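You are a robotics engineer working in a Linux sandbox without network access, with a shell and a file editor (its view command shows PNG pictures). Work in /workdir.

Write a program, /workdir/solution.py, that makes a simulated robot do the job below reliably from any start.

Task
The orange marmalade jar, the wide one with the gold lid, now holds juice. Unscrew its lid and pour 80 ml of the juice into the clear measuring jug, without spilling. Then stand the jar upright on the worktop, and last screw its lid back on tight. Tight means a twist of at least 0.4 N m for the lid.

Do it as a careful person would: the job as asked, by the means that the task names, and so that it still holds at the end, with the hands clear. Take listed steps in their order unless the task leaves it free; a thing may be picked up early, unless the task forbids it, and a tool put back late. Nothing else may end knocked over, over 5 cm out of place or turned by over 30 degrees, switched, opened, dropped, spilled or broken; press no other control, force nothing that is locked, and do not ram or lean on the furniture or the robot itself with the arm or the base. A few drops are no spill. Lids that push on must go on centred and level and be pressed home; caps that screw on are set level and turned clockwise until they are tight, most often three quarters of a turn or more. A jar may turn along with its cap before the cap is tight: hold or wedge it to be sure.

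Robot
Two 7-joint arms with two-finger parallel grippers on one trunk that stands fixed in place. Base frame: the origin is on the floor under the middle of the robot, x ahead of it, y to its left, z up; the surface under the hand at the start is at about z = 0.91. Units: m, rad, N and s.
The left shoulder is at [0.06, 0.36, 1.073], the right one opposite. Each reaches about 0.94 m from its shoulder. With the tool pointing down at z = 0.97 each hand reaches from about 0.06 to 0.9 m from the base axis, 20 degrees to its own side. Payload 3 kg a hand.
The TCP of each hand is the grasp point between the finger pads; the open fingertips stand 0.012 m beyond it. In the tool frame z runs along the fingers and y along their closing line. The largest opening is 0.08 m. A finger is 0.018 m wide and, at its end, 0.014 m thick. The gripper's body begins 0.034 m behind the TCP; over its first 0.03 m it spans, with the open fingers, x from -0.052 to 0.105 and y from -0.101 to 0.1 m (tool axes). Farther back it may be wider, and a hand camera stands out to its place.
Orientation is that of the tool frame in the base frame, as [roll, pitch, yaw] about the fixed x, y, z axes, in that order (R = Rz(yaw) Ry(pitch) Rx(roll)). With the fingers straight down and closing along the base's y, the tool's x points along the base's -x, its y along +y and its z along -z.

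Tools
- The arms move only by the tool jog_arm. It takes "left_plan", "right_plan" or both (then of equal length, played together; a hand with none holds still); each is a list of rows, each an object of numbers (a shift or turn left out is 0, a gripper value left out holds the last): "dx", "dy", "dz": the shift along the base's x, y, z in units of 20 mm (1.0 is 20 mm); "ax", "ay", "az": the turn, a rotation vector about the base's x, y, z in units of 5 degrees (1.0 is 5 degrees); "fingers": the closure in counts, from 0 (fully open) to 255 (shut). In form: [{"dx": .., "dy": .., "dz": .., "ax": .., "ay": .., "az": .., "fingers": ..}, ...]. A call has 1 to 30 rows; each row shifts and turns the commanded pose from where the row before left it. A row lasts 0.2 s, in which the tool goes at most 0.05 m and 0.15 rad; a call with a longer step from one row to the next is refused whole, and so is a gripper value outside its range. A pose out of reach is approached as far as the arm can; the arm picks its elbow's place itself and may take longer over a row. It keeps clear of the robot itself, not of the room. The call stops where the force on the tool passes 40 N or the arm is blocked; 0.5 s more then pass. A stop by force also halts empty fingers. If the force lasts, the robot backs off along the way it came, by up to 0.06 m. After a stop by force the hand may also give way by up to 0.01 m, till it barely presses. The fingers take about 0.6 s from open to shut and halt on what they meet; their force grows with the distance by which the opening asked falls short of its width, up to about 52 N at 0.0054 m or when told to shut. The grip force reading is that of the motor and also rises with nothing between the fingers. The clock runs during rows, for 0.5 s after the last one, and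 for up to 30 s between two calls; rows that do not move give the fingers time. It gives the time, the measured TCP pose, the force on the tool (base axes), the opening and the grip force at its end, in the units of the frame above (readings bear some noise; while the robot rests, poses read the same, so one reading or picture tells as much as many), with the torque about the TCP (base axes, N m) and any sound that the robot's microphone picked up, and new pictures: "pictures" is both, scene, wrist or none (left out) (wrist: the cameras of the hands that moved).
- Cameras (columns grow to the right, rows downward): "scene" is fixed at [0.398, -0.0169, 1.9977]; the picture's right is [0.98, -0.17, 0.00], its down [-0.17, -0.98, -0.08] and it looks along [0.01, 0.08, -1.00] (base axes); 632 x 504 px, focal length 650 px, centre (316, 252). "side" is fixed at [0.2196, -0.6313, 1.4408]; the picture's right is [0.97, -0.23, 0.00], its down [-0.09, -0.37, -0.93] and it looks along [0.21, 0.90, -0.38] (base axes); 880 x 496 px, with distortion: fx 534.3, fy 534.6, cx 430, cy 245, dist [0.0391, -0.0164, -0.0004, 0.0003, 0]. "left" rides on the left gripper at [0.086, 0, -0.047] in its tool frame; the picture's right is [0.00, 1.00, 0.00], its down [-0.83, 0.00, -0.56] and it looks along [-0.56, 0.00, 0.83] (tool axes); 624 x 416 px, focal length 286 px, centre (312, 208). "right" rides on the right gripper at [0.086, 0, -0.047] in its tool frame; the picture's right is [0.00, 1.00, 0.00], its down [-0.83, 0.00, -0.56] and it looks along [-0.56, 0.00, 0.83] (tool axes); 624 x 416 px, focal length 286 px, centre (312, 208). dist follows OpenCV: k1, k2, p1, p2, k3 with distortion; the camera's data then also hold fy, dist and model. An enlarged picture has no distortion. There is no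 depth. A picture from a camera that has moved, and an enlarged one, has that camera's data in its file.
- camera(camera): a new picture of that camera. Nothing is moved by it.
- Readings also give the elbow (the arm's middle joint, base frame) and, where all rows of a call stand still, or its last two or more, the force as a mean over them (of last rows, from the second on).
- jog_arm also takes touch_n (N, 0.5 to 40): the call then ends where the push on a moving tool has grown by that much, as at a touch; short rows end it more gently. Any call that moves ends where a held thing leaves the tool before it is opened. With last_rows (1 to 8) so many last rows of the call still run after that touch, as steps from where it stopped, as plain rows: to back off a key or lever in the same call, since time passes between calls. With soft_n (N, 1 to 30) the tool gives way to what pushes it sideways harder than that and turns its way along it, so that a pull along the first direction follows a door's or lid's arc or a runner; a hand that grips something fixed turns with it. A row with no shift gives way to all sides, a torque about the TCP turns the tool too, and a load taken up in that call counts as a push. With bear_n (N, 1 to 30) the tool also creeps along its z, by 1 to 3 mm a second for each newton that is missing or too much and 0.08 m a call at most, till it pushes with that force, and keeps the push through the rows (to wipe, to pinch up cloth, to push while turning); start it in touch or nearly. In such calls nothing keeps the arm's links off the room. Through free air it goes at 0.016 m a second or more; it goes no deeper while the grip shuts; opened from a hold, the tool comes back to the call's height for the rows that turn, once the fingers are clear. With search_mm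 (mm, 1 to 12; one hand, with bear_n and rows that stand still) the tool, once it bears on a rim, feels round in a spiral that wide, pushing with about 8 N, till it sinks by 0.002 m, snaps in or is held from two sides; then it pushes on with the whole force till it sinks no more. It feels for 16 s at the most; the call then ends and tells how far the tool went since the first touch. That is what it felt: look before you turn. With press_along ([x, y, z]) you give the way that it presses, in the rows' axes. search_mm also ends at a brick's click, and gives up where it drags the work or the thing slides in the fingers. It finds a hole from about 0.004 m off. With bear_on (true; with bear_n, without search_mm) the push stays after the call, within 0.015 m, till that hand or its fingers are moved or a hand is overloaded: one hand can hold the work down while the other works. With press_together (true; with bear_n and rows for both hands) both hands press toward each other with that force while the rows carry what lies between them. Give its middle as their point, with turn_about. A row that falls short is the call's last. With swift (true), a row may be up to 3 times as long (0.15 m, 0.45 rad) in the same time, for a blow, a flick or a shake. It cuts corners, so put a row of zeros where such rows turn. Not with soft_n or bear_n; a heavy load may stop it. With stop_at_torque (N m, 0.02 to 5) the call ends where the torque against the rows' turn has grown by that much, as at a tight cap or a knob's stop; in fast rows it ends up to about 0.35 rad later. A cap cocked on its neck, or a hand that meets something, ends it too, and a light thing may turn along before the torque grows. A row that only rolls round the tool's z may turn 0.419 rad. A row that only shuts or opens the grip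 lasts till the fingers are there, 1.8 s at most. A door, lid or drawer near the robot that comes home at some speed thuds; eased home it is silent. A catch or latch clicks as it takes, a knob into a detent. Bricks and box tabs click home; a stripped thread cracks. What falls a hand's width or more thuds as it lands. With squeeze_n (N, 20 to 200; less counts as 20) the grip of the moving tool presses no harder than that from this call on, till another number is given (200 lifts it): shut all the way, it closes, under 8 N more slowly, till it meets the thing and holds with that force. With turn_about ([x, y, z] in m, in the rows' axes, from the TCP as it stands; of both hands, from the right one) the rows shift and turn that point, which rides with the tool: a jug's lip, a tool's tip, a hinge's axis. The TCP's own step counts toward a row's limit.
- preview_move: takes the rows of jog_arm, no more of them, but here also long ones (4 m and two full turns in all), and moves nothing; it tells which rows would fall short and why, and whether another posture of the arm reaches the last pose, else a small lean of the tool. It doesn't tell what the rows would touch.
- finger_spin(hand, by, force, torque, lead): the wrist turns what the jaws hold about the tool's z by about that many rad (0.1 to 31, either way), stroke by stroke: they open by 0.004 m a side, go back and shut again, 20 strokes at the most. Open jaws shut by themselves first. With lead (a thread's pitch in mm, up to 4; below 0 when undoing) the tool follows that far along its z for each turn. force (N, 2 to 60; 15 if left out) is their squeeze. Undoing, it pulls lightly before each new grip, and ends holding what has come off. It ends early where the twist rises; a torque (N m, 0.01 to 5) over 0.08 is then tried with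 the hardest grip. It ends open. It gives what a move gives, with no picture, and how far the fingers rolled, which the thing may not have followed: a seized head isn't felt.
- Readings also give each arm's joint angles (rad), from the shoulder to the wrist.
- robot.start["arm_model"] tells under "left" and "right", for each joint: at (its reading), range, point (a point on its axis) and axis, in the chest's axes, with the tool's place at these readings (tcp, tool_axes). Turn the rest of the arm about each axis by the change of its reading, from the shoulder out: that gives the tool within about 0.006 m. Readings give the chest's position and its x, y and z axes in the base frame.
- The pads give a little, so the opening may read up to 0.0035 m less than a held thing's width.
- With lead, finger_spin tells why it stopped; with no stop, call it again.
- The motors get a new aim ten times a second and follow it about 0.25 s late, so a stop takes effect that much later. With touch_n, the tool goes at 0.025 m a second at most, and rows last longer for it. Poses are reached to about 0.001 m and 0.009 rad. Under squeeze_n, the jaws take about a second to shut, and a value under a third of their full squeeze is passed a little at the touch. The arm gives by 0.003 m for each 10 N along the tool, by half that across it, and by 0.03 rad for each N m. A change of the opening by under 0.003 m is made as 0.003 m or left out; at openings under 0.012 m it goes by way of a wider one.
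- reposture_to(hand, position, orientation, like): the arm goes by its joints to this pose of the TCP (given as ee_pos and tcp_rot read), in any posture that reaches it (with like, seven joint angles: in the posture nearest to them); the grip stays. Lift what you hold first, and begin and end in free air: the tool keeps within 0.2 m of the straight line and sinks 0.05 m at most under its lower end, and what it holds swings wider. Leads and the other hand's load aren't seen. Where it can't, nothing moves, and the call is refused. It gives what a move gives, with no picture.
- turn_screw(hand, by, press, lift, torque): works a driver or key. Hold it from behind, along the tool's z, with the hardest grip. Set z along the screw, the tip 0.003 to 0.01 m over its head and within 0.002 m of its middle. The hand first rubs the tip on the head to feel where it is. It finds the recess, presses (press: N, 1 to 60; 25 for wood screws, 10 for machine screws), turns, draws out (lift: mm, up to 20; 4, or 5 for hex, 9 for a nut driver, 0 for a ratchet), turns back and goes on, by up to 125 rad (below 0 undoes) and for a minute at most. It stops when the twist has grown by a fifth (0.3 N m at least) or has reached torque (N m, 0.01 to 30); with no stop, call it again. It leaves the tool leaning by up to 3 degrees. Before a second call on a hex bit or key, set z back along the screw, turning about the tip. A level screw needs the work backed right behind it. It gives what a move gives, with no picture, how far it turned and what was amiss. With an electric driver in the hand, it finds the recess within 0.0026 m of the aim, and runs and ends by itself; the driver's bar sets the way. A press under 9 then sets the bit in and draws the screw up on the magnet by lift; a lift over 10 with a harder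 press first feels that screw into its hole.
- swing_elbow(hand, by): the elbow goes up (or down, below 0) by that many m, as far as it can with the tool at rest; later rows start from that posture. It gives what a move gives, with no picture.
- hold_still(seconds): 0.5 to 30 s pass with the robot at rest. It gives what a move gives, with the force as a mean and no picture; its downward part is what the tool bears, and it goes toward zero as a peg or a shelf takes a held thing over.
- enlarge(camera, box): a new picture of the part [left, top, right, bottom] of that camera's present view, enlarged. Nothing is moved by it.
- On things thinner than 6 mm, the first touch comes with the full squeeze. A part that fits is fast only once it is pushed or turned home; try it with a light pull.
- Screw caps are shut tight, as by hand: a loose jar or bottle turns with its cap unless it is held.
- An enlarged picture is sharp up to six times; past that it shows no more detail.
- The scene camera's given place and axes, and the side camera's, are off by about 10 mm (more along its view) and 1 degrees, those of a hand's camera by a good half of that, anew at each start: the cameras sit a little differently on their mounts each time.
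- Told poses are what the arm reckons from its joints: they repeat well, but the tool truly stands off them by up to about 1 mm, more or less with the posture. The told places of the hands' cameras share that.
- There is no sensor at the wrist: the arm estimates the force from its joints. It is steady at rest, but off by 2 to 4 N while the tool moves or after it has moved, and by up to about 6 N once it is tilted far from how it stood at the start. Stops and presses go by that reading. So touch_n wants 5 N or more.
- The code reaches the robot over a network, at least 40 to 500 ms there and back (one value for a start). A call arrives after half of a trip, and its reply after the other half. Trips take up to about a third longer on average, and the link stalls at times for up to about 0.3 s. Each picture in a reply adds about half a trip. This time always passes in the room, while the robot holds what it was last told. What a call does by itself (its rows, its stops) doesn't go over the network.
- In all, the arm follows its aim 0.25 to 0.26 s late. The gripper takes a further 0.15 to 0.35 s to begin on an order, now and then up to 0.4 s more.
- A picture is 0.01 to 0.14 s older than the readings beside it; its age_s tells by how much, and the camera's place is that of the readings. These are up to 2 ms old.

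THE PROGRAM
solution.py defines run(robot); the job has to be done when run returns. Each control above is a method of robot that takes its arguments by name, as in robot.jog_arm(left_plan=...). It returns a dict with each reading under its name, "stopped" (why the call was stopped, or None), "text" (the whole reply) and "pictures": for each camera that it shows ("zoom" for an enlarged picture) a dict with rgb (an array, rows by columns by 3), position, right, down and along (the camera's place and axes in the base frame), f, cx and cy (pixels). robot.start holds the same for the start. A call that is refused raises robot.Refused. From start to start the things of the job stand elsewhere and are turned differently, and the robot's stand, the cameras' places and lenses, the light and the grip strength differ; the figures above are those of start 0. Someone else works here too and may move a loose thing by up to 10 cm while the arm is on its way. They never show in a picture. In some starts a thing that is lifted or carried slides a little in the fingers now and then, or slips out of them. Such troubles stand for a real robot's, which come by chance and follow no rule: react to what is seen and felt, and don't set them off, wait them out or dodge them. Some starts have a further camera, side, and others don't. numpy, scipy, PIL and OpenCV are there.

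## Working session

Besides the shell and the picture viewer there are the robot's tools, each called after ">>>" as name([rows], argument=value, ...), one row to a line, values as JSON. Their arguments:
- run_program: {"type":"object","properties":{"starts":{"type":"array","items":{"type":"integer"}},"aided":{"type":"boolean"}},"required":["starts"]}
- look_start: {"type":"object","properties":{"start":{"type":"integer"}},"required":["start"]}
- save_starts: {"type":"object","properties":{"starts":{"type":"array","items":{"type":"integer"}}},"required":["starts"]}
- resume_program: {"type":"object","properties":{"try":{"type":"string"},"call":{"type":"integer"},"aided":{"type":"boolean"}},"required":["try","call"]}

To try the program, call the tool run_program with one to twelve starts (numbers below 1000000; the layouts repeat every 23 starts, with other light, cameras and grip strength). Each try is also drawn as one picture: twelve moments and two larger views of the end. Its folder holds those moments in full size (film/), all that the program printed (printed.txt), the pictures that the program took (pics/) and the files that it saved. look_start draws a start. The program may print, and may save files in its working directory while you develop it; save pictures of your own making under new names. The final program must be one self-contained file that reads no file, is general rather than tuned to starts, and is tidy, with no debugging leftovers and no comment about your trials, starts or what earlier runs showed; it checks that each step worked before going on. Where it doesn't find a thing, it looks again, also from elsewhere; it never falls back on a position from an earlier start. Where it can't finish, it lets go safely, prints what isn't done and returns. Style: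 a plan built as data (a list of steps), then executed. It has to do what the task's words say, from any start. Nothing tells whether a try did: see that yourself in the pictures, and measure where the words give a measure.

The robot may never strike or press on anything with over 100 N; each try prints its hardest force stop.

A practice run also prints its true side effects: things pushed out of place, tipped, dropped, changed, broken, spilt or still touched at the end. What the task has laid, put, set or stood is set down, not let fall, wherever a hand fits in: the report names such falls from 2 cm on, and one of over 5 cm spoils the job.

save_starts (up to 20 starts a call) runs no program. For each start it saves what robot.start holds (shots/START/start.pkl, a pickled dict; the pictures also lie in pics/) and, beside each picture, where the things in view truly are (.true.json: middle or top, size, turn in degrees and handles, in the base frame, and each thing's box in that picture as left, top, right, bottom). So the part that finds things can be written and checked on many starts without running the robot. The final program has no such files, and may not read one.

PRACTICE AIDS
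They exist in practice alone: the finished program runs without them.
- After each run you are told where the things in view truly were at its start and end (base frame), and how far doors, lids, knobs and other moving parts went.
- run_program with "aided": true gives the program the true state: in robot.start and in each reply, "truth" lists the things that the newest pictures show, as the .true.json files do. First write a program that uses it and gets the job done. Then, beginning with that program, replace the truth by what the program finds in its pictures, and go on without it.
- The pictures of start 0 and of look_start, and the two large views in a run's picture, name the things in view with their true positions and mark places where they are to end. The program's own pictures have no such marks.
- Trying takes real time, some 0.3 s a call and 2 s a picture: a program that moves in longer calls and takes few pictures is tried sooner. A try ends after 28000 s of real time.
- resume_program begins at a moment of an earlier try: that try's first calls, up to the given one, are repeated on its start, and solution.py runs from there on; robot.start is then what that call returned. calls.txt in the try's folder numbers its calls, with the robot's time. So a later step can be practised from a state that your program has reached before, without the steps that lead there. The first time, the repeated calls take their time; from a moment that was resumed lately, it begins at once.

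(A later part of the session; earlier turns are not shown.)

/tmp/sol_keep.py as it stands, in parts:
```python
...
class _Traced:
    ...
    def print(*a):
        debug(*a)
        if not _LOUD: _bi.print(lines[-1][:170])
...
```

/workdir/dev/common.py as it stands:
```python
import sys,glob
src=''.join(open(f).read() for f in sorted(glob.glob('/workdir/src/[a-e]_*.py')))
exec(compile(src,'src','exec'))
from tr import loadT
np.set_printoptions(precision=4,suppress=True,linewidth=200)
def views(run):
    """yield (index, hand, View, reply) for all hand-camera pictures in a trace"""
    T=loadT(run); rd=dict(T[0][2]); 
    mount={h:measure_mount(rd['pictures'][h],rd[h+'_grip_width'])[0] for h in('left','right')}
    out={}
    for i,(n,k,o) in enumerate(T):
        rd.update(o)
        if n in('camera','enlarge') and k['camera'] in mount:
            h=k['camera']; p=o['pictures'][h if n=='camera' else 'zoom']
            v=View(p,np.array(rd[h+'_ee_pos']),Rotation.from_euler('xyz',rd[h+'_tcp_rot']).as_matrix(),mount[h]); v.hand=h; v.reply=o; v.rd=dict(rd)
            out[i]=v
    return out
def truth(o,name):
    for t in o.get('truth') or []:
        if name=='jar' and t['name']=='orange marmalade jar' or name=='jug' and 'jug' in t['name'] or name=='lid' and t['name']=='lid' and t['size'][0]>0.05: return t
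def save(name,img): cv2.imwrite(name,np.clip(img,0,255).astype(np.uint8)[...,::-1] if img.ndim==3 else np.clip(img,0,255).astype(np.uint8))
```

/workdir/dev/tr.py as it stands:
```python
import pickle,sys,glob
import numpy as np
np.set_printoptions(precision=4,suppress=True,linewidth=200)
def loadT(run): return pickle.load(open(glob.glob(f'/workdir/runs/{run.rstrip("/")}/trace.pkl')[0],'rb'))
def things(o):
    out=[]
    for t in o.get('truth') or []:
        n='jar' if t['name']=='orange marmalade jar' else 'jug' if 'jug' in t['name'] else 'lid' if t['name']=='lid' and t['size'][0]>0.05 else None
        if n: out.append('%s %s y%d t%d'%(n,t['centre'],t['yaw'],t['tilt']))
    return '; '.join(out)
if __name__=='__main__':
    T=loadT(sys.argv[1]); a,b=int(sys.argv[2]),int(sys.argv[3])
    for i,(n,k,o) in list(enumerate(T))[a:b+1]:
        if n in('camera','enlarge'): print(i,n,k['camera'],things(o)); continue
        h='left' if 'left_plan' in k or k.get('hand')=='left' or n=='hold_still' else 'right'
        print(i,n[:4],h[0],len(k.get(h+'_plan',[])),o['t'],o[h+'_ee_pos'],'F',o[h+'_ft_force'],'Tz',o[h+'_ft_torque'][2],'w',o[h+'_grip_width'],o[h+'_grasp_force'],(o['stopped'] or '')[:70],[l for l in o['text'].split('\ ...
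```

>>> run_program(starts=[107,108,109,110,111,112,113,114,115,116,117,118])

```text
start 107: the program ran to its end; ended at 419 s after 190 calls; force stops 0; side effects: none; picture: runs/047_start107/film.png
truly, at the start (base frame, m): orange marmalade jar middle [0.484, 0.02, 0.961], turned -49.0 degrees; measuring jug middle [0.331, 0.339, 0.982], turned 60.0 degrees; main worktop top [0.69, 0.186, 0.91], turned 90.0 degrees; lid middle [0.484, 0.02, 1.009], turned -49.0 degrees; lid middle [0.481, -0.28, 1.004], turned 110.0 degrees; blender plug middle [0.58, 0.247, 0.978], turned 0.0 degrees; blender rotor middle [0.643, -0.046, 0.942], turned to 0.0 degrees (shut 0.0, open 360.0); spice jar middle [0.481, -0.28, 0.96], turned 110.0 degrees
truly, at the end (base frame, m): orange marmalade jar middle [0.484, 0.019, 0.961], turned -42.0 degrees; measuring jug middle [0.331, 0.339, 0.982], turned 60.0 degrees; main worktop top [0.69, 0.186, 0.91], turned 90.0 degrees; lid middle [0.484, 0.019, 1.009], turned 36.0 degrees; blender plug middle [0.58, 0.247, 0.978], turned 0.0 degrees
truly, parts that move: blender rotor turns from 0 (shut) to 360 (open) degrees: 0 at the start, 0 to 0 on the way, 0 at the end; front right burner knob turns from 0 (shut) to 245 (open) degrees: 230 at the start, 230 to 230 on the way, 230 at the end; back right burner knob turns from 0 (shut) to 245 (open) degrees: 0 at the start, 0 to 0 on the way, 0 at the end; blender button slides from 0 (shut) to 3 (open) mm: -0 at the start, -0 to -0 on the way, -0 at the end; dial turns from 0 (shut) to 355 (open) degrees: 0 at the start, 0 to 0 on the way, 0 at the end
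[190] Done: 78 ml poured, and the jar is shut.

start 108: the program ran to its end; ended at 353 s after 180 calls; force stops 0; side effects: none; picture: runs/047_start108/film.png
truly, at the start (base frame, m): orange marmalade jar middle [0.384, -0.036, 0.961], turned 2.0 degrees; measuring jug middle [0.49, 0.178, 0.982], turned -180.0 degrees; main worktop top [0.74, 0.186, 0.91], turned 90.0 degrees; lid middle [0.615, -0.218, 1.004], turned 110.0 degrees; spice jar middle [0.615, -0.218, 0.96], turned 110.0 degrees; blender plug middle [0.63, 0.247, 0.978], turned 0.0 degrees; salt shaker middle [0.7, -0.288, 0.954], turned 90.0 degrees; lid middle [0.384, -0.036, 1.009], turned 2.0 degrees; blender rotor middle [0.693, -0.046, 0.942], turned to 0.0 degrees (shut 0.0, open 360.0)
truly, at the end (base frame, m): orange marmalade jar middle [0.384, -0.031, 0.961], turned 2.0 degrees; measuring jug middle [0.49, 0.178, 0.982], turned -180.0 degrees; main worktop top [0.74, 0.186, 0.91], turned 90.0 degrees; lid middle [0.384, -0.031, 1.01], turned 97.0 degrees; blender plug middle [0.63, 0.247, 0.978], turned 0.0 degrees
truly, parts that move: blender rotor turns from 0 (shut) to 360 (open) degrees: 0 at the start, 0 to 0 on the way, 0 at the end; front right burner knob turns from 0 (shut) to 245 (open) degrees: 230 at the start, 230 to 230 on the way, 230 at the end
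[180] Done: 79 ml poured, and the jar is shut.

start 109: the program ran to its end; ended at 237 s after 125 calls; force stops 0; side effects: jam jar tipped; spilled 117 ml or g; something was spilt; picture: runs/047_start109/film.png
truly, at the start (base frame, m): orange marmalade jar middle [0.494, 0.095, 0.961], turned -141.0 degrees; measuring jug middle [0.351, 0.343, 0.982], turned -67.0 degrees; main worktop top [0.69, 0.186, 0.91], turned 90.0 degrees; lid middle [0.565, -0.161, 1.004], turned 110.0 degrees; lid middle [0.494, 0.095, 1.009], turned -142.0 degrees; spice jar middle [0.565, -0.161, 0.96], turned 110.0 degrees; blender rotor middle [0.643, -0.046, 0.942], turned to 0.0 degrees (shut 0.0, open 360.0); dial middle [0.57, 0.63, 0.958], turned to 0.0 degrees (shut 0.0, open 355.0); blender plug middle [0.58, 0.247, 0.978], turned 0.0 degrees; salt shaker middle [0.65, -0.231, 0.954], turned 90.0 degrees; kitchen timer middle [0.57, 0.63, 0.927], turned 30.0 degrees
truly, at the end (base frame, m): orange marmalade jar middle [0.483, 0.059, 0.946], turned -178.0 degrees; measuring jug middle [0.351, 0.343, 0.982], turned -67.0 degrees; main worktop top [0.69, 0.186, 0.91], turned 90.0 degrees; lid middle [0.565, -0.161, 1.004], turned 110.0 degrees; spice jar middle [0.565, -0.161, 0.96], turned 110.0 degrees; lid middle [0.456, -0.226, 0.917], turned -44.0 degrees; blender rotor middle [0.643, -0.046, 0.942], turned to 0.0 degrees (shut 0.0, open 360.0); blender plug middle [0.58, 0.247, 0.978], turned 0.0 degrees; salt shaker middle [0.65, -0.231, 0.954], turned 90.0 degrees; front right burner knob middle [0.567, -0.515, 0.926], turned to 230.0 degrees (shut 0.0, open 245.0)
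truly, parts that move: blender rotor turns from 0 (shut) to 360 (open) degrees: 0 at the start, 0 to 0 on the way, 0 at the end; dial turns from 0 (shut) to 355 (open) degrees: 0 at the start, 0 to 0 on the way, 0 at the end; blender button slides from 0 (shut) to 3 (open) mm: -0 at the start, -0 to -0 on the way, -0 at the end; front right burner knob turns from 0 (shut) to 245 (open) degrees: 230 at the start, 230 to 230 on the way, 230 at the end
[81] Could not pour 80 ml into the jug: the left hand did not get to [ 0.478 -0.03   1.136] (stopped in row 10 (left hand): the held thing left the tool; the commanded po
[89] Could not pour 80 ml into the jug: the jar does not stand where it was.
[97] Could not pour 80 ml into the jug: the jar does not stand where it was.
[105] Could not pour 80 ml into the jug: the jar does not stand where it was.
[113] Could not pour 80 ml into the jug: the jar does not stand where it was.
[121] Could not pour 80 ml into the jug: the jar does not stand where it was.
[121] Giving up: the jar does not stand where it was. Not done: pour 80 ml into the jug; stand the jar upright; screw the lid on tight; take the hands away

start 110: the program ran to its end; ended at 382 s after 199 calls; force stops 0; side effects: none; picture: runs/047_start110/film.png
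truly, at the start (base frame, m): orange marmalade jar middle [0.329, -0.02, 0.961], turned -61.0 degrees; measuring jug middle [0.352, 0.158, 0.982], turned -23.0 degrees; main worktop top [0.74, 0.136, 0.91], turned 90.0 degrees; blender plug middle [0.63, 0.197, 0.978], turned 0.0 degrees; lid middle [0.615, -0.249, 1.004], turned 110.0 degrees; lid middle [0.329, -0.02, 1.009], turned -61.0 degrees; dial middle [0.62, 0.58, 0.958], turned to 0.0 degrees (shut 0.0, open 355.0); spice jar middle [0.615, -0.249, 0.96], turned 110.0 degrees
truly, at the end (base frame, m): orange marmalade jar middle [0.36, -0.091, 0.961], turned -60.0 degrees; measuring jug middle [0.352, 0.158, 0.982], turned -23.0 degrees; main worktop top [0.74, 0.136, 0.91], turned 90.0 degrees; lid middle [0.36, -0.091, 1.01], turned 30.0 degrees; blender plug middle [0.63, 0.197, 0.978], turned 0.0 degrees; blender rotor middle [0.693, -0.096, 0.942], turned to 0.0 degrees (shut 0.0, open 360.0); lid middle [0.615, -0.249, 1.004], turned 110.0 degrees; spice jar middle [0.615, -0.249, 0.96], turned 110.0 degrees
truly, parts that move: dial turns from 0 (shut) to 355 (open) degrees: 0 at the start, 0 to 0 on the way, 0 at the end; blender rotor turns from 0 (shut) to 360 (open) degrees: 0 at the start, 0 to 0 on the way, 0 at the end; front right burner knob turns from 0 (shut) to 245 (open) degrees: 230 at the start, 230 to 230 on the way, 230 at the end
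[199] Done: 78 ml poured, and the jar is shut.

start 111: the program ran to its end; ended at 444 s after 211 calls; force stops 0; side effects: none; picture: runs/047_start111/film.png
truly, at the start (base frame, m): orange marmalade jar middle [0.278, -0.133, 0.961], turned 68.0 degrees; measuring jug middle [0.393, 0.102, 0.982], turned -137.0 degrees; main worktop top [0.69, -0.014, 0.91], turned 90.0 degrees; lid middle [0.496, -0.48, 1.004], turned 110.0 degrees; blender plug middle [0.58, 0.047, 0.978], turned 0.0 degrees; lid middle [0.278, -0.133, 1.009], turned 68.0 degrees
truly, at the end (base frame, m): orange marmalade jar middle [0.304, -0.121, 0.961], turned 69.0 degrees; measuring jug middle [0.393, 0.102, 0.982], turned -137.0 degrees; main worktop top [0.69, -0.014, 0.91], turned 90.0 degrees; lid middle [0.304, -0.121, 1.01], turned 78.0 degrees; blender plug middle [0.58, 0.047, 0.978], turned 0.0 degrees
truly, parts that move: dial turns from 0 (shut) to 355 (open) degrees: 0 at the start, 0 to 0 on the way, 0 at the end; blender rotor turns from 0 (shut) to 360 (open) degrees: 0 at the start, 0 to 0 on the way, 0 at the end
[211] Done: 78 ml poured, and the jar is shut.

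start 112: the program ran to its end; ended at 425 s after 212 calls; force stops 0; side effects: none; picture: runs/047_start112/film.png
truly, at the start (base frame, m): orange marmalade jar middle [0.28, 0.031, 0.961], turned -65.0 degrees; measuring jug middle [0.403, 0.379, 0.982], turned 15.0 degrees; main worktop top [0.69, 0.186, 0.91], turned 90.0 degrees; lid middle [0.565, -0.243, 1.004], turned 110.0 degrees; lid middle [0.28, 0.031, 1.009], turned -65.0 degrees; blender plug middle [0.58, 0.247, 0.978], turned 0.0 degrees; spice jar middle [0.565, -0.243, 0.96], turned 110.0 degrees; blender rotor middle [0.643, -0.046, 0.942], turned to 0.0 degrees (shut 0.0, open 360.0)
truly, at the end (base frame, m): orange marmalade jar middle [0.301, 0.0, 0.961], turned -75.0 degrees; measuring jug middle [0.403, 0.379, 0.982], turned 15.0 degrees; main worktop top [0.69, 0.186, 0.91], turned 90.0 degrees; lid middle [0.301, 0.0, 1.009], turned 30.0 degrees; blender plug middle [0.58, 0.247, 0.978], turned 0.0 degrees
truly, parts that move: blender rotor turns from 0 (shut) to 360 (open) degrees: 0 at the start, 0 to 0 on the way, 0 at the end; front right burner knob turns from 0 (shut) to 245 (open) degrees: 230 at the start, 230 to 230 on the way, 230 at the end; back right burner knob turns from 0 (shut) to 245 (open) degrees: 0 at the start, 0 to 0 on the way, 0 at the end; dial turns from 0 (shut) to 355 (open) degrees: 0 at the start, 0 to 0 on the way, 0 at the end
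[212] Done: 78 ml poured, and the jar is shut.

start 113: the program ran to its end; ended at 395 s after 208 calls; force stops 0; side effects: none; picture: runs/047_start113/film.png
truly, at the start (base frame, m): orange marmalade jar middle [0.282, -0.005, 0.961], turned 108.0 degrees; measuring jug middle [0.52, -0.053, 0.982], turned 97.0 degrees; main worktop top [0.69, 0.136, 0.91], turned 90.0 degrees; lid middle [0.633, -0.33, 1.004], turned 110.0 degrees; blender plug middle [0.58, 0.197, 0.978], turned 0.0 degrees; spice jar middle [0.633, -0.33, 0.96], turned 110.0 degrees; salt shaker middle [0.718, -0.4, 0.954], turned 90.0 degrees; lid middle [0.282, -0.005, 1.009], turned 108.0 degrees; blender rotor middle [0.643, -0.096, 0.942], turned to 0.0 degrees (shut 0.0, open 360.0)
truly, at the end (base frame, m): orange marmalade jar middle [0.301, 0.0, 0.961], turned 99.0 degrees; measuring jug middle [0.52, -0.053, 0.982], turned 97.0 degrees; main worktop top [0.69, 0.136, 0.91], turned 90.0 degrees; lid middle [0.633, -0.33, 1.004], turned 110.0 degrees; spice jar middle [0.633, -0.33, 0.96], turned 110.0 degrees; lid middle [0.301, 0.0, 1.009], turned -179.0 degrees; blender rotor middle [0.643, -0.096, 0.942], turned to 0.0 degrees (shut 0.0, open 360.0); salt shaker middle [0.718, -0.4, 0.954], turned 90.0 degrees; front right burner knob middle [0.567, -0.565, 0.926], turned to 230.0 degrees (shut 0.0, open 245.0)
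truly, parts that move: blender rotor turns from 0 (shut) to 360 (open) degrees: 0 at the start, 0 to 0 on the way, 0 at the end; front right burner knob turns from 0 (shut) to 245 (open) degrees: 230 at the start, 230 to 230 on the way, 230 at the end; back right burner knob turns from 0 (shut) to 245 (open) degrees: 0 at the start, 0 to 0 on the way, 0 at the end
[208] Done: 84 ml poured, and the jar is shut.

start 114: the program ran to its end; ended at 497 s after 215 calls; force stops 0; side effects: none; picture: runs/047_start114/film.png
truly, at the start (base frame, m): orange marmalade jar middle [0.445, -0.192, 0.961], turned -127.0 degrees; measuring jug middle [0.368, 0.044, 0.982], turned 160.0 degrees; main worktop top [0.69, 0.136, 0.91], turned 90.0 degrees; lid middle [0.518, -0.33, 1.004], turned 110.0 degrees; lid middle [0.445, -0.192, 1.009], turned -127.0 degrees; spice jar middle [0.518, -0.33, 0.96], turned 110.0 degrees; blender plug middle [0.58, 0.197, 0.978], turned 0.0 degrees; salt shaker middle [0.603, -0.4, 0.954], turned 90.0 degrees
truly, at the end (base frame, m): orange marmalade jar middle [0.362, -0.241, 0.961], turned -126.0 degrees; measuring jug middle [0.368, 0.044, 0.982], turned 160.0 degrees; main worktop top [0.69, 0.136, 0.91], turned 90.0 degrees; lid middle [0.362, -0.241, 1.009], turned -39.0 degrees; blender plug middle [0.58, 0.197, 0.978], turned 0.0 degrees
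truly, parts that move: blender rotor turns from 0 (shut) to 360 (open) degrees: 0 at the start, 0 to 0 on the way, 0 at the end; front right burner knob turns from 0 (shut) to 245 (open) degrees: 230 at the start, 230 to 230 on the way, 230 at the end; back right burner knob turns from 0 (shut) to 245 (open) degrees: 0 at the start, 0 to 0 on the way, 0 at the end
[215] Done: 78 ml poured, and the jar is shut.

start 115: the program ran to its end; ended at 440 s after 196 calls; force stops 0; side effects: none; picture: runs/047_start115/film.png
truly, at the start (base frame, m): orange marmalade jar middle [0.412, -0.117, 0.961], turned -28.0 degrees; measuring jug middle [0.439, 0.301, 0.982], turned 135.0 degrees; main worktop top [0.74, 0.236, 0.91], turned 90.0 degrees; lid middle [0.412, -0.117, 1.009], turned -28.0 degrees; lid middle [0.615, -0.098, 1.004], turned 110.0 degrees; spice jar middle [0.615, -0.098, 0.96], turned 110.0 degrees; blender plug middle [0.63, 0.297, 0.978], turned 0.0 degrees
truly, at the end (base frame, m): orange marmalade jar middle [0.411, -0.117, 0.961], turned -26.0 degrees; measuring jug middle [0.439, 0.301, 0.982], turned 135.0 degrees; main worktop top [0.74, 0.236, 0.91], turned 90.0 degrees; blender plug middle [0.63, 0.297, 0.978], turned 0.0 degrees; lid middle [0.411, -0.117, 1.009], turned 61.0 degrees; lid middle [0.615, -0.098, 1.004], turned 110.0 degrees; blender rotor middle [0.693, 0.004, 0.942], turned to 0.0 degrees (shut 0.0, open 360.0); spice jar middle [0.615, -0.098, 0.96], turned 110.0 degrees; salt shaker middle [0.7, -0.168, 0.954], turned 90.0 degrees
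truly, parts that move: front right burner knob turns from 0 (shut) to 245 (open) degrees: 230 at the start, 230 to 230 on the way, 230 at the end; blender rotor turns from 0 (shut) to 360 (open) degrees: 0 at the start, 0 to 0 on the way, 0 at the end; back right burner knob turns from 0 (shut) to 245 (open) degrees: 0 at the start, 0 to 0 on the way, 0 at the end
[196] Done: 78 ml poured, and the jar is shut.

start 116: the program ran to its end; ended at 244 s after 130 calls; force stops 0; side effects: jam jar tipped; spilled 101 ml or g; something was spilt; picture: runs/047_start116/film.png
truly, at the start (base frame, m): orange marmalade jar middle [0.511, 0.06, 0.961], turned -52.0 degrees; measuring jug middle [0.346, 0.383, 0.982], turned -62.0 degrees; main worktop top [0.69, 0.236, 0.91], turned 90.0 degrees; lid middle [0.565, -0.089, 1.004], turned 110.0 degrees; lid middle [0.511, 0.06, 1.009], turned -52.0 degrees; blender plug middle [0.58, 0.297, 0.978], turned 0.0 degrees; spice jar middle [0.565, -0.089, 0.96], turned 110.0 degrees; blender rotor middle [0.643, 0.004, 0.942], turned to 0.0 degrees (shut 0.0, open 360.0); salt shaker middle [0.65, -0.159, 0.954], turned 90.0 degrees; dial middle [0.57, 0.68, 0.958], turned to 0.0 degrees (shut 0.0, open 355.0)
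truly, at the end (base frame, m): orange marmalade jar middle [0.465, -0.019, 0.946], turned 10.0 degrees; measuring jug middle [0.346, 0.383, 0.982], turned -62.0 degrees; main worktop top [0.69, 0.236, 0.91], turned 90.0 degrees; lid middle [0.565, -0.089, 1.004], turned 110.0 degrees; lid middle [0.423, -0.141, 0.917], turned -131.0 degrees; spice jar middle [0.565, -0.089, 0.96], turned 110.0 degrees; blender rotor middle [0.643, 0.004, 0.942], turned to 0.0 degrees (shut 0.0, open 360.0); blender plug middle [0.58, 0.297, 0.978], turned 0.0 degrees; salt shaker middle [0.65, -0.159, 0.954], turned 90.0 degrees; front right burner knob middle [0.567, -0.465, 0.926], turned to 230.0 degrees (shut 0.0, open 245.0); back right burner knob middle [0.567, -0.565, 0.926], turned to 0.0 degrees (shut 0.0, open 245.0)
truly, parts that move: blender rotor turns from 0 (shut) to 360 (open) degrees: 0 at the start, 0 to 0 on the way, 0 at the end; dial turns from 0 (shut) to 355 (open) degrees: 0 at the start, 0 to 0 on the way, 0 at the end; blender button slides from 0 (shut) to 3 (open) mm: -0 at the start, -0 to -0 on the way, -0 at the end; front right burner knob turns from 0 (shut) to 245 (open) degrees: 230 at the start, 230 to 230 on the way, 230 at the end; back right burner knob turns from 0 (shut) to 245 (open) degrees: 0 at the start, 0 to 0 on the way, 0 at the end
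[86] Could not pour 80 ml into the jug: the left hand did not get to [0.448 0.06  1.136] (stopped in row 9 (left hand): the held thing left the tool; the commanded pose i
[94] Could not pour 80 ml into the jug: the jar does not stand where it was.
[102] Could not pour 80 ml into the jug: the jar does not stand where it was.
[110] Could not pour 80 ml into the jug: the jar does not stand where it was.
[118] Could not pour 80 ml into the jug: the jar does not stand where it was.
[126] Could not pour 80 ml into the jug: the jar does not stand where it was.
[126] Giving up: the jar does not stand where it was. Not done: pour 80 ml into the jug; stand the jar upright; screw the lid on tight; take the hands away

start 117: the program ran to its end; ended at 440 s after 203 calls; force stops 0; side effects: none; picture: runs/047_start117/film.png
truly, at the start (base frame, m): orange marmalade jar middle [0.29, 0.24, 0.961], turned 48.0 degrees; measuring jug middle [0.427, 0.424, 0.982], turned 83.0 degrees; main worktop top [0.69, 0.186, 0.91], turned 90.0 degrees; blender plug middle [0.58, 0.247, 0.978], turned 0.0 degrees; lid middle [0.565, -0.161, 1.004], turned 110.0 degrees; lid middle [0.29, 0.24, 1.009], turned 48.0 degrees; blender rotor middle [0.643, -0.046, 0.942], turned to 0.0 degrees (shut 0.0, open 360.0); spice jar middle [0.565, -0.161, 0.96], turned 110.0 degrees
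truly, at the end (base frame, m): orange marmalade jar middle [0.297, 0.026, 0.961], turned 51.0 degrees; measuring jug middle [0.427, 0.424, 0.982], turned 83.0 degrees; main worktop top [0.69, 0.186, 0.91], turned 90.0 degrees; lid middle [0.297, 0.026, 1.01], turned 141.0 degrees; blender plug middle [0.58, 0.247, 0.978], turned 0.0 degrees
truly, parts that move: blender rotor turns from 0 (shut) to 360 (open) degrees: 0 at the start, 0 to 0 on the way, 0 at the end; front right burner knob turns from 0 (shut) to 245 (open) degrees: 230 at the start, 230 to 230 on the way, 230 at the end; dial turns from 0 (shut) to 355 (open) degrees: 0 at the start, 0 to 0 on the way, 0 at the end
[203] Done: 82 ml poured, and the jar is shut.

start 118: the program ran to its end; ended at 394 s after 198 calls; force stops 0; side effects: none; picture: runs/047_start118/film.png
truly, at the start (base frame, m): orange marmalade jar middle [0.469, -0.037, 0.961], turned 37.0 degrees; measuring jug middle [0.354, 0.324, 0.982], turned -29.0 degrees; main worktop top [0.69, 0.186, 0.91], turned 90.0 degrees; lid middle [0.469, -0.037, 1.009], turned 36.0 degrees; lid middle [0.565, -0.189, 1.004], turned 110.0 degrees; blender plug middle [0.58, 0.247, 0.978], turned 0.0 degrees; spice jar middle [0.565, -0.189, 0.96], turned 110.0 degrees; blender rotor middle [0.643, -0.046, 0.942], turned to 0.0 degrees (shut 0.0, open 360.0); salt shaker middle [0.65, -0.259, 0.954], turned 90.0 degrees
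truly, at the end (base frame, m): orange marmalade jar middle [0.42, -0.092, 0.961], turned 36.0 degrees; measuring jug middle [0.354, 0.324, 0.982], turned -29.0 degrees; main worktop top [0.69, 0.186, 0.91], turned 90.0 degrees; blender plug middle [0.58, 0.247, 0.978], turned 0.0 degrees; lid middle [0.42, -0.092, 1.009], turned 38.0 degrees; blender rotor middle [0.643, -0.046, 0.942], turned to 0.0 degrees (shut 0.0, open 360.0); lid middle [0.565, -0.189, 1.004], turned 110.0 degrees
truly, parts that move: blender rotor turns from 0 (shut) to 360 (open) degrees: 0 at the start, 0 to 0 on the way, 0 at the end; dial turns from 0 (shut) to 355 (open) degrees: 0 at the start, 0 to 0 on the way, 0 at the end; front right burner knob turns from 0 (shut) to 245 (open) degrees: 230 at the start, 230 to 230 on the way, 230 at the end; back right burner knob turns from 0 (shut) to 245 (open) degrees: 0 at the start, 0 to 0 on the way, 0 at the end
[198] Done: 79 ml poured, and the jar is shut.
```

```bash
cd /workdir/dev; for x in "046_start106 83 88" "047_start109 78 83" "047_start116 83 88"; do echo $x; python3 tr.py $x; done; grep -h "left the tool" ../runs/04[12]_start7[04]/log.txt | cut -c1-140; grep -n "left the tool" ../runs/044_start211/printed.txt | cut -c1-150; ls ../runs/047_start116/film | head -20
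```

```text
046_start106 83 88
83 jog_ l 2 159.7 [0.4178, -0.1489, 0.9664] F [-1.3, -1.1, 2.3] Tz 0.13 w 0.08 0.2  
84 jog_ l 1 161.4 [0.4174, -0.1496, 0.9663] F [-1.3, -1.2, 2.2] Tz 0.09 w 0.0707 45.9  
85 camera left 
86 jog_ l 14 164.6 [0.4173, -0.1495, 1.0982] F [-2.0, -0.9, 1.4] Tz -0.01 w 0.0264 0.0 stopped in row 10 (left hand): the held thing left the tool; the comma 
87 jog_ l 1 166.3 [0.4173, -0.1495, 1.0982] F [-2.1, -0.9, 1.6] Tz -0.01 w 0.0796 0.1  
88 jog_ l 4 167.8 [0.4175, -0.1484, 1.137] F [-1.5, -0.4, 3.4] Tz -0.02 w 0.0796 0.0  
047_start109 78 83
78 jog_ l 2 166.5 [0.4777, -0.0302, 0.9661] F [1.0, -4.5, 0.6] Tz 0.52 w 0.0801 0.1  
79 jog_ l 1 168.2 [0.4778, -0.0302, 0.9662] F [2.2, -2.3, -3.6] Tz 0.31 w 0.0712 47.9  
80 camera left 
81 jog_ l 14 172.0 [0.4773, -0.0293, 1.1023] F [2.2, -3.2, -2.7] Tz 0.27 w 0.02 0.1 stopped in row 10 (left hand): the held thing left the tool; the comma 
82 jog_ l 1 173.6 [0.4774, -0.0295, 1.1023] F [2.9, -3.2, -3.1] Tz 0.29 w 0.0798 0.0  
83 jog_ l 4 175.2 [0.4771, -0.029, 1.1363] F [0.5, -1.9, -1.4] Tz 0.04 w 0.0798 0.1  
047_start116 83 88
83 jog_ l 2 174.5 [0.4476, 0.0596, 0.9662] F [1.7, -1.9, 0.0] Tz 0.15 w 0.0799 0.1  
84 jog_ l 1 176.2 [0.4476, 0.0595, 0.9662] F [1.6, -2.0, 0.2] Tz 0.17 w 0.071 45.8  
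85 camera left 
86 jog_ l 14 179.8 [0.4476, 0.0595, 1.0862] F [3.1, -2.1, -0.5] Tz 0.03 w 0.0 31.8 stopped in row 9 (left hand): the held thing left the tool; the comman 
87 jog_ l 1 181.5 [0.4477, 0.0596, 1.0864] F [3.1, -2.0, -0.3] Tz 0.01 w 0.0795 0.1  
88 jog_ l 5 183.3 [0.4475, 0.0597, 1.1364] F [3.2, -1.5, -1.1] Tz -0.13 w 0.0795 0.0  
[86] Could not pour 80 ml into the jug: the left hand did not get to [0.447 0.06  1.136] (stopped in row 7 (left hand): the held thing left 
[87] Could not pour 80 ml into the jug: the left hand did not get to [ 0.387 -0.152  1.136] (stopped in row 11 (left hand): the held thing l
1:Could not pour 80 ml into the jug: the left hand did not get to [ 0.506 -0.119  1.136] (stopped in row 8 (left hand): the held thing left the tool; 
2:Could not pour 80 ml into the jug: the left hand did not get to [ 0.504 -0.126  1.136] (stopped in row 13 (left hand): the held thing left the tool;
00_0s.png
01_19s.png
02_34s.png
03_45s.png
04_66s.png
05_87s.png
06_110s.png
07_133s.png
08_159s.png
09_180s.png
10_214s.png
11_244s.png
```

```bash
cd /workdir; cp solution.py /tmp/audit_build.py; cat > solution.py <<'E'
import math, numpy as np
def run(robot):
    s=robot.start
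    print(s['t'], s['left_ee_pos'], s['left_grip_width'])
    n=14; sh=np.r_[0,(1-np.cos(np.arange(1,n+1)*math.pi/n))/2]
    o=robot.jog_arm(left_plan=[{'dz':float(d*0.1703/0.02)} for d in np.diff(sh)],pictures='both')
    print(o['t'],o['left_ee_pos'],o['left_grip_width'],o['stopped'])
    print([(t['centre'],t['tilt']) for t in o['truth'] if 'marmalade' in t['name']])
E
tail -5 runs/047_start116/calls.txt | cut -c1-150; sed -n 83,87p runs/047_start116/calls.txt | cut -c1-200
```

```text
126 238.2 s camera
127 240.6 s jog_arm
128 241.8 s jog_arm
129 242.8 s jog_arm
130 244.3 s jog_arm
83 174.5 s jog_arm
84 176.2 s jog_arm
85 176.5 s camera
86 179.8 s jog_arm
87 181.5 s jog_arm
```

>>> resume_program(try="047_start116", call=85, aided=true)

```text
start 116: the program ran to its end; ended at 180 s after 1 calls; force stops 0; side effects: jam jar tipped; spilled 101 ml or g; something was spilt; picture: runs/048_start116/film.png
truly, at the start (base frame, m): orange marmalade jar middle [0.511, 0.06, 0.961], turned -52.0 degrees; measuring jug middle [0.346, 0.383, 0.982], turned -62.0 degrees; main worktop top [0.69, 0.236, 0.91], turned 90.0 degrees; lid middle [0.565, -0.089, 1.004], turned 110.0 degrees; lid middle [0.511, 0.06, 1.009], turned -52.0 degrees; blender plug middle [0.58, 0.297, 0.978], turned 0.0 degrees; spice jar middle [0.565, -0.089, 0.96], turned 110.0 degrees; blender rotor middle [0.643, 0.004, 0.942], turned to 0.0 degrees (shut 0.0, open 360.0); salt shaker middle [0.65, -0.159, 0.954], turned 90.0 degrees; dial middle [0.57, 0.68, 0.958], turned to 0.0 degrees (shut 0.0, open 355.0)
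truly, at the end (base frame, m): orange marmalade jar middle [0.457, 0.136, 0.946], turned -6.0 degrees; measuring jug middle [0.346, 0.383, 0.982], turned -62.0 degrees; main worktop top [0.69, 0.236, 0.91], turned 90.0 degrees; lid middle [0.565, -0.089, 1.004], turned 110.0 degrees; spice jar middle [0.565, -0.089, 0.96], turned 110.0 degrees; blender rotor middle [0.643, 0.004, 0.942], turned to 0.0 degrees (shut 0.0, open 360.0); lid middle [0.423, -0.141, 0.917], turned -131.0 degrees; blender plug middle [0.58, 0.297, 0.978], turned 0.0 degrees; salt shaker middle [0.65, -0.159, 0.954], turned 90.0 degrees; front right burner knob middle [0.567, -0.465, 0.926], turned to 230.0 degrees (shut 0.0, open 245.0); hand blender middle [0.809, 0.071, 0.94], turned -68.0 degrees; back right burner knob middle [0.567, -0.565, 0.926], turned to 0.0 degrees (shut 0.0, open 245.0)
truly, parts that move: blender rotor turns from 0 (shut) to 360 (open) degrees: 0 at the start, 0 to 0 on the way, 0 at the end; dial turns from 0 (shut) to 355 (open) degrees: 0 at the start, 0 to 0 on the way, 0 at the end; blender button slides from 0 (shut) to 3 (open) mm: -0 at the start, -0 to -0 on the way, -0 at the end; front right burner knob turns from 0 (shut) to 245 (open) degrees: 230 at the start, 230 to 230 on the way, 230 at the end; back right burner knob turns from 0 (shut) to 245 (open) degrees: 0 at the start, 0 to 0 on the way, 0 at the end
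176.5 [0.4476, 0.0595, 0.9664] 0.071
179.1 [0.4469, 0.0598, 1.0856] 0.0 stopped in row 9 (left hand): the held thing left the tool; the commanded pose is now the measured one
[([0.457, 0.136, 0.946], 90)]
```

```bash
cd /workdir; ls runs/048_start116/film runs/048_start116/pics; cp /tmp/audit_build.py solution.py
```

```text
runs/048_start116/film:
00_0s.png
01_11s.png
02_29s.png
03_40s.png
04_52s.png
05_76s.png
06_87s.png
07_110s.png
08_125s.png
09_141s.png
10_169s.png
11_180s.png

runs/048_start116/pics:
110_left.json
110_left.png
111_left.json
111_left.png
111_scene.json
111_scene.png
```

View /workdir/runs/048_start116/film.png

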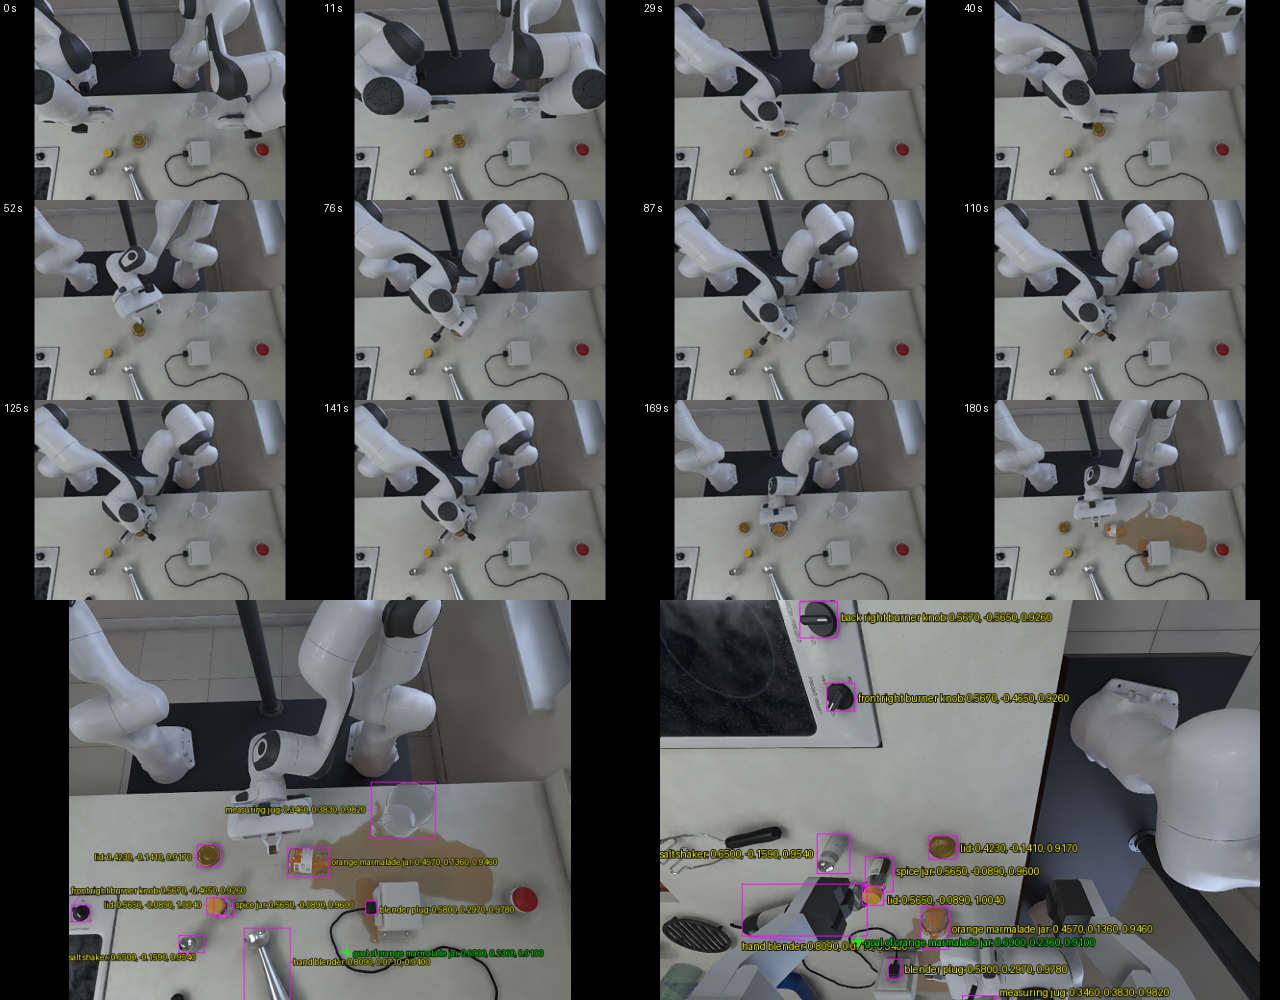

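```bash
cd /workdir; cat > solution.py <<'E'
import math, numpy as np
def run(robot):
    o=robot.jog_arm(left_plan=[{'fingers':255}],squeeze_n=20)
    print(o['t'], o['left_ee_pos'], o['left_grip_width'], o['left_grasp_force'])
    robot.camera(camera='left')
    n=14; sh=np.r_[0,(1-np.cos(np.arange(1,n+1)*math.pi/n))/2]
    o=robot.jog_arm(left_plan=[{'dz':float(d*0.1703/0.02)} for d in np.diff(sh)],pictures='both')
    print(o['t'],o['left_ee_pos'],o['left_grip_width'],o['left_grasp_force'],o['stopped'])
    print([(t['centre'],t['tilt']) for t in o['truth'] if 'marmalade' in t['name']])
E
```

```text
(no output)
```

>>> resume_program(try="047_start116", call=83, aided=true)

```text
start 116: the program ran to its end; ended at 179 s after 3 calls; force stops 0; side effects: jam jar tipped; spilled 99 ml or g; something was spilt; picture: runs/049_start116/film.png
truly, at the start (base frame, m): orange marmalade jar middle [0.511, 0.06, 0.961], turned -52.0 degrees; measuring jug middle [0.346, 0.383, 0.982], turned -62.0 degrees; main worktop top [0.69, 0.236, 0.91], turned 90.0 degrees; lid middle [0.565, -0.089, 1.004], turned 110.0 degrees; lid middle [0.511, 0.06, 1.009], turned -52.0 degrees; blender plug middle [0.58, 0.297, 0.978], turned 0.0 degrees; spice jar middle [0.565, -0.089, 0.96], turned 110.0 degrees; blender rotor middle [0.643, 0.004, 0.942], turned to 0.0 degrees (shut 0.0, open 360.0); salt shaker middle [0.65, -0.159, 0.954], turned 90.0 degrees; dial middle [0.57, 0.68, 0.958], turned to 0.0 degrees (shut 0.0, open 355.0)
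truly, at the end (base frame, m): orange marmalade jar middle [0.494, 0.126, 0.946], turned -35.0 degrees; measuring jug middle [0.346, 0.383, 0.982], turned -62.0 degrees; main worktop top [0.69, 0.236, 0.91], turned 90.0 degrees; lid middle [0.565, -0.089, 1.004], turned 110.0 degrees; spice jar middle [0.565, -0.089, 0.96], turned 110.0 degrees; blender rotor middle [0.643, 0.004, 0.942], turned to 0.0 degrees (shut 0.0, open 360.0); lid middle [0.423, -0.141, 0.917], turned -131.0 degrees; blender plug middle [0.58, 0.297, 0.978], turned 0.0 degrees; salt shaker middle [0.65, -0.159, 0.954], turned 90.0 degrees; front right burner knob middle [0.567, -0.465, 0.926], turned to 230.0 degrees (shut 0.0, open 245.0); hand blender middle [0.809, 0.071, 0.94], turned -68.0 degrees; back right burner knob middle [0.567, -0.565, 0.926], turned to 0.0 degrees (shut 0.0, open 245.0)
truly, parts that move: blender rotor turns from 0 (shut) to 360 (open) degrees: 0 at the start, 0 to 0 on the way, 0 at the end; dial turns from 0 (shut) to 355 (open) degrees: 0 at the start, 0 to 0 on the way, 0 at the end; blender button slides from 0 (shut) to 3 (open) mm: -0 at the start, -0 to -0 on the way, -0 at the end; front right burner knob turns from 0 (shut) to 245 (open) degrees: 230 at the start, 230 to 230 on the way, 230 at the end; back right burner knob turns from 0 (shut) to 245 (open) degrees: 0 at the start, 0 to 0 on the way, 0 at the end
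176.1 [0.4475, 0.0594, 0.9664] 0.0714 18.0
179.0 [0.4475, 0.0593, 1.0854] 0.0633 0.2 stopped in row 9 (left hand): the held thing left the tool; the commanded pose is now the measured one
[([0.494, 0.127, 0.946], 91)]
```

>>> resume_program(try="047_start109", call=78, aided=true)

```text
start 109: the program ran to its end; ended at 172 s after 3 calls; force stops 0; side effects: spilled 6 ml or g; something was spilt; picture: runs/050_start109/film.png
truly, at the start (base frame, m): orange marmalade jar middle [0.494, 0.095, 0.961], turned -141.0 degrees; measuring jug middle [0.351, 0.343, 0.982], turned -67.0 degrees; main worktop top [0.69, 0.186, 0.91], turned 90.0 degrees; lid middle [0.565, -0.161, 1.004], turned 110.0 degrees; lid middle [0.494, 0.095, 1.009], turned -142.0 degrees; spice jar middle [0.565, -0.161, 0.96], turned 110.0 degrees; blender rotor middle [0.643, -0.046, 0.942], turned to 0.0 degrees (shut 0.0, open 360.0); dial middle [0.57, 0.63, 0.958], turned to 0.0 degrees (shut 0.0, open 355.0); blender plug middle [0.58, 0.247, 0.978], turned 0.0 degrees; salt shaker middle [0.65, -0.231, 0.954], turned 90.0 degrees; kitchen timer middle [0.57, 0.63, 0.927], turned 30.0 degrees
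truly, at the end (base frame, m): orange marmalade jar middle [0.481, -0.017, 0.961], turned -143.0 degrees; measuring jug middle [0.351, 0.343, 0.982], turned -67.0 degrees; main worktop top [0.69, 0.186, 0.91], turned 90.0 degrees; lid middle [0.565, -0.161, 1.004], turned 110.0 degrees; spice jar middle [0.565, -0.161, 0.96], turned 110.0 degrees; blender rotor middle [0.643, -0.046, 0.942], turned to 0.0 degrees (shut 0.0, open 360.0); lid middle [0.456, -0.226, 0.917], turned -44.0 degrees; salt shaker middle [0.65, -0.231, 0.954], turned 90.0 degrees; blender plug middle [0.58, 0.247, 0.978], turned 0.0 degrees; hand blender middle [0.809, 0.021, 0.94], turned -68.0 degrees; front right burner knob middle [0.567, -0.515, 0.926], turned to 230.0 degrees (shut 0.0, open 245.0); potato masher middle [0.888, -0.216, 0.939], turned 102.0 degrees
truly, parts that move: blender rotor turns from 0 (shut) to 360 (open) degrees: 0 at the start, 0 to 0 on the way, 0 at the end; dial turns from 0 (shut) to 355 (open) degrees: 0 at the start, 0 to 0 on the way, 0 at the end; blender button slides from 0 (shut) to 3 (open) mm: -0 at the start, -0 to -0 on the way, -0 at the end; front right burner knob turns from 0 (shut) to 245 (open) degrees: 230 at the start, 230 to 230 on the way, 230 at the end
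168.1 [0.4777, -0.03, 0.966] 0.0715 17.1
171.2 [0.4775, -0.0298, 1.1028] 0.064 0.5 stopped in row 10 (left hand): the held thing left the tool; the commanded pose is now the measured one
[([0.473, -0.013, 0.968], 11)]
```

>>> resume_program(try="046_start106", call=83, aided=true)

```text
start 106: the program ran to its end; ended at 164 s after 3 calls; force stops 0; side effects: jam jar tipped; spilled 95 ml or g; something was spilt; picture: runs/051_start106/film.png
truly, at the start (base frame, m): orange marmalade jar middle [0.39, -0.144, 0.961], turned -5.0 degrees; measuring jug middle [0.513, 0.113, 0.982], turned 25.0 degrees; main worktop top [0.79, -0.014, 0.91], turned 90.0 degrees; lid middle [0.665, -0.312, 1.004], turned 110.0 degrees; blender plug middle [0.68, 0.047, 0.978], turned 0.0 degrees; lid middle [0.39, -0.144, 1.009], turned -5.0 degrees; spice jar middle [0.665, -0.312, 0.96], turned 110.0 degrees
truly, at the end (base frame, m): orange marmalade jar middle [0.42, -0.071, 0.946], turned 0.0 degrees; measuring jug middle [0.513, 0.113, 0.982], turned 25.0 degrees; main worktop top [0.79, -0.014, 0.91], turned 90.0 degrees; lid middle [0.454, -0.291, 0.917], turned -70.0 degrees; lid middle [0.665, -0.312, 1.004], turned 110.0 degrees; spice jar middle [0.665, -0.312, 0.96], turned 110.0 degrees; blender plug middle [0.68, 0.047, 0.978], turned 0.0 degrees; blender rotor middle [0.743, -0.246, 0.942], turned to 0.0 degrees (shut 0.0, open 360.0); salt shaker middle [0.75, -0.382, 0.954], turned 90.0 degrees
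truly, parts that move: blender rotor turns from 0 (shut) to 360 (open) degrees: 0 at the start, 0 to 0 on the way, 0 at the end
161.3 [0.4174, -0.1495, 0.9662] 0.0709 18.4
164.0 [0.4165, -0.1495, 1.094] 0.0669 0.1 stopped in row 10 (left hand): the held thing left the tool; the commanded pose is now the measured one
[([0.421, -0.067, 0.947], 89)]
```

```bash
cd /workdir/dev; python3 t31.py 047 | awk '{printf "%s g%s t%.1f; ",$1,$3,$5*1.337}'; echo; cd ..; python3 dev/build_final.py; cp solution.py dev/final_v3.py; md5sum solution.py; wc -l solution.py; grep -n "debug\|DBG\|open(\|pickle\|truth\|trial\|start [0-9]" solution.py | head -30; diff dev/final_v2.py solution.py
```

```text
047_start107 g77.8 t76.1; 047_start108 g79.2 t77.9; 047_start110 g78.1 t78.1; 047_start111 g77.9 t77.8; 047_start112 g77.6 t74.9; 047_start113 g84.0 t84.2; 047_start114 g78.5 t76.7; 047_start115 g78.3 t77.9; 047_start117 g81.7 t80.5; 047_start118 g78.8 t79.4; 
unused ['_', '__init__', 'run']
long [] 1307
790bc44d5bb0a6d2f63c85ff9cfef412  solution.py
1306 solution.py
187:        def misses(trial):
188:            return ((outline(trial)[0] - edges) * normals).sum(axis=1)
190:        def cost(trial):
191:            miss, soft = misses(trial)[seen], 0.25 * reach
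192:            return np.r_[np.sign(miss) * soft * np.sqrt(np.log1p((miss / soft) ** 2)), (trial - guess) / spread]
736:    def open(self, counts=0):
909:        arm.open()
953:        arm.open()
995:            arm.open(AJAR)
1020:            self.holder.open()
1034:        arm.open()
1208:        arm.open()
1230:                    return arm.open()
1231:            arm.open(AJAR)
1244:        arm.open()
1256:        arm.open()
283c283
<                             (reach, 3, 2), 0.06)
---
>                             (reach, 0.75 * reach, 0.5 * reach), 0.06)
289,291c289,294
<     top, share = fit_edges(view.gold(), lambda top: lid_outline(view, top), guess, np.full(3, 0.005),
<                            (20, 10, 5, 3), 0.06)
<     return top if share > 0.5 else None
---
>     gold = view.gold()
>     fits = [fit_edges(gold, lambda top: lid_outline(view, top), guess, np.full(3, 0.005), (*first, 10, 5, 4), 0.06)
>             for first in ((10,), (20,), (40, 30, 20))]
>     top, share = max(fits, key=lambda fit: fit[1])
>     face = np.nan_to_num(sample(gold, view.project(top + np.array([ring(0.01), ring(0.02)])))).mean()
>     return top if share > 0.5 and face > 0.6 and length(top - guess) < 0.03 else None
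370c373
<     return juice_below(drop, math.acos(min(axes[2, 2], 1.0))) if share > 0.6 else None
---
>     return juice_below(drop, math.acos(min(axes[2, 2], 1.0))) if share > 0.45 else None
681c684,693
<     def glide(self, tcp, tool=None, pace=1.0, **options):
---
>     def turn_to(self, tcp, tool):
>         """The turn to a pose: the short way round, unless that would take the wrist far past its stop."""
>         turn = turn_between(self.tool, tool)
>         swing = (self.chain.bearing(tcp) - self.chain.bearing(self.tcp)) * UP
>         wrist = self.joints[6] + (turn - swing) @ self.tool[:, 2] - (self.chain.low[6] + self.chain.high[6]) / 2
>         if abs(wrist) > math.pi and length(turn) > math.pi / 3:
>             return turn * (1 - 2 * math.pi / length(turn))
>         return turn
> 
>     def glide(self, tcp, tool, pace, **options):
683,684c695,698
<         shift = tcp - self.tcp
<         turn = np.zeros(3) if tool is None else turn_between(self.tool, tool)
---
>         shift, turn = tcp - self.tcp, self.turn_to(tcp, tool)
>         shares = eased(8)[:, None]
>         seeds = self.joints + shares * (turn @ self.tool[:, 2]) * np.eye(7)[6]
>         self.keep_apart(self.chain.solve(seeds, self.tcp + shares * shift, turned(shares * turn) @ self.tool)[0])
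692,694d705
<         shares = eased(8)[:, None]
<         way = self.tcp + shares * (tcp - self.tcp), turned(shares * turn_between(self.tool, tool)) @ self.tool
<         self.keep_apart(self.chain.solve(np.tile(self.joints, (8, 1)), *way)[0])
1231,1232c1242,1243
<         if arm.holds:
<             arm.sink(LID_HEIGHT)
---
>         if arm.holds and not arm.sink(LID_HEIGHT):
>             raise Trouble('there is nothing under the lid to set it on')
```

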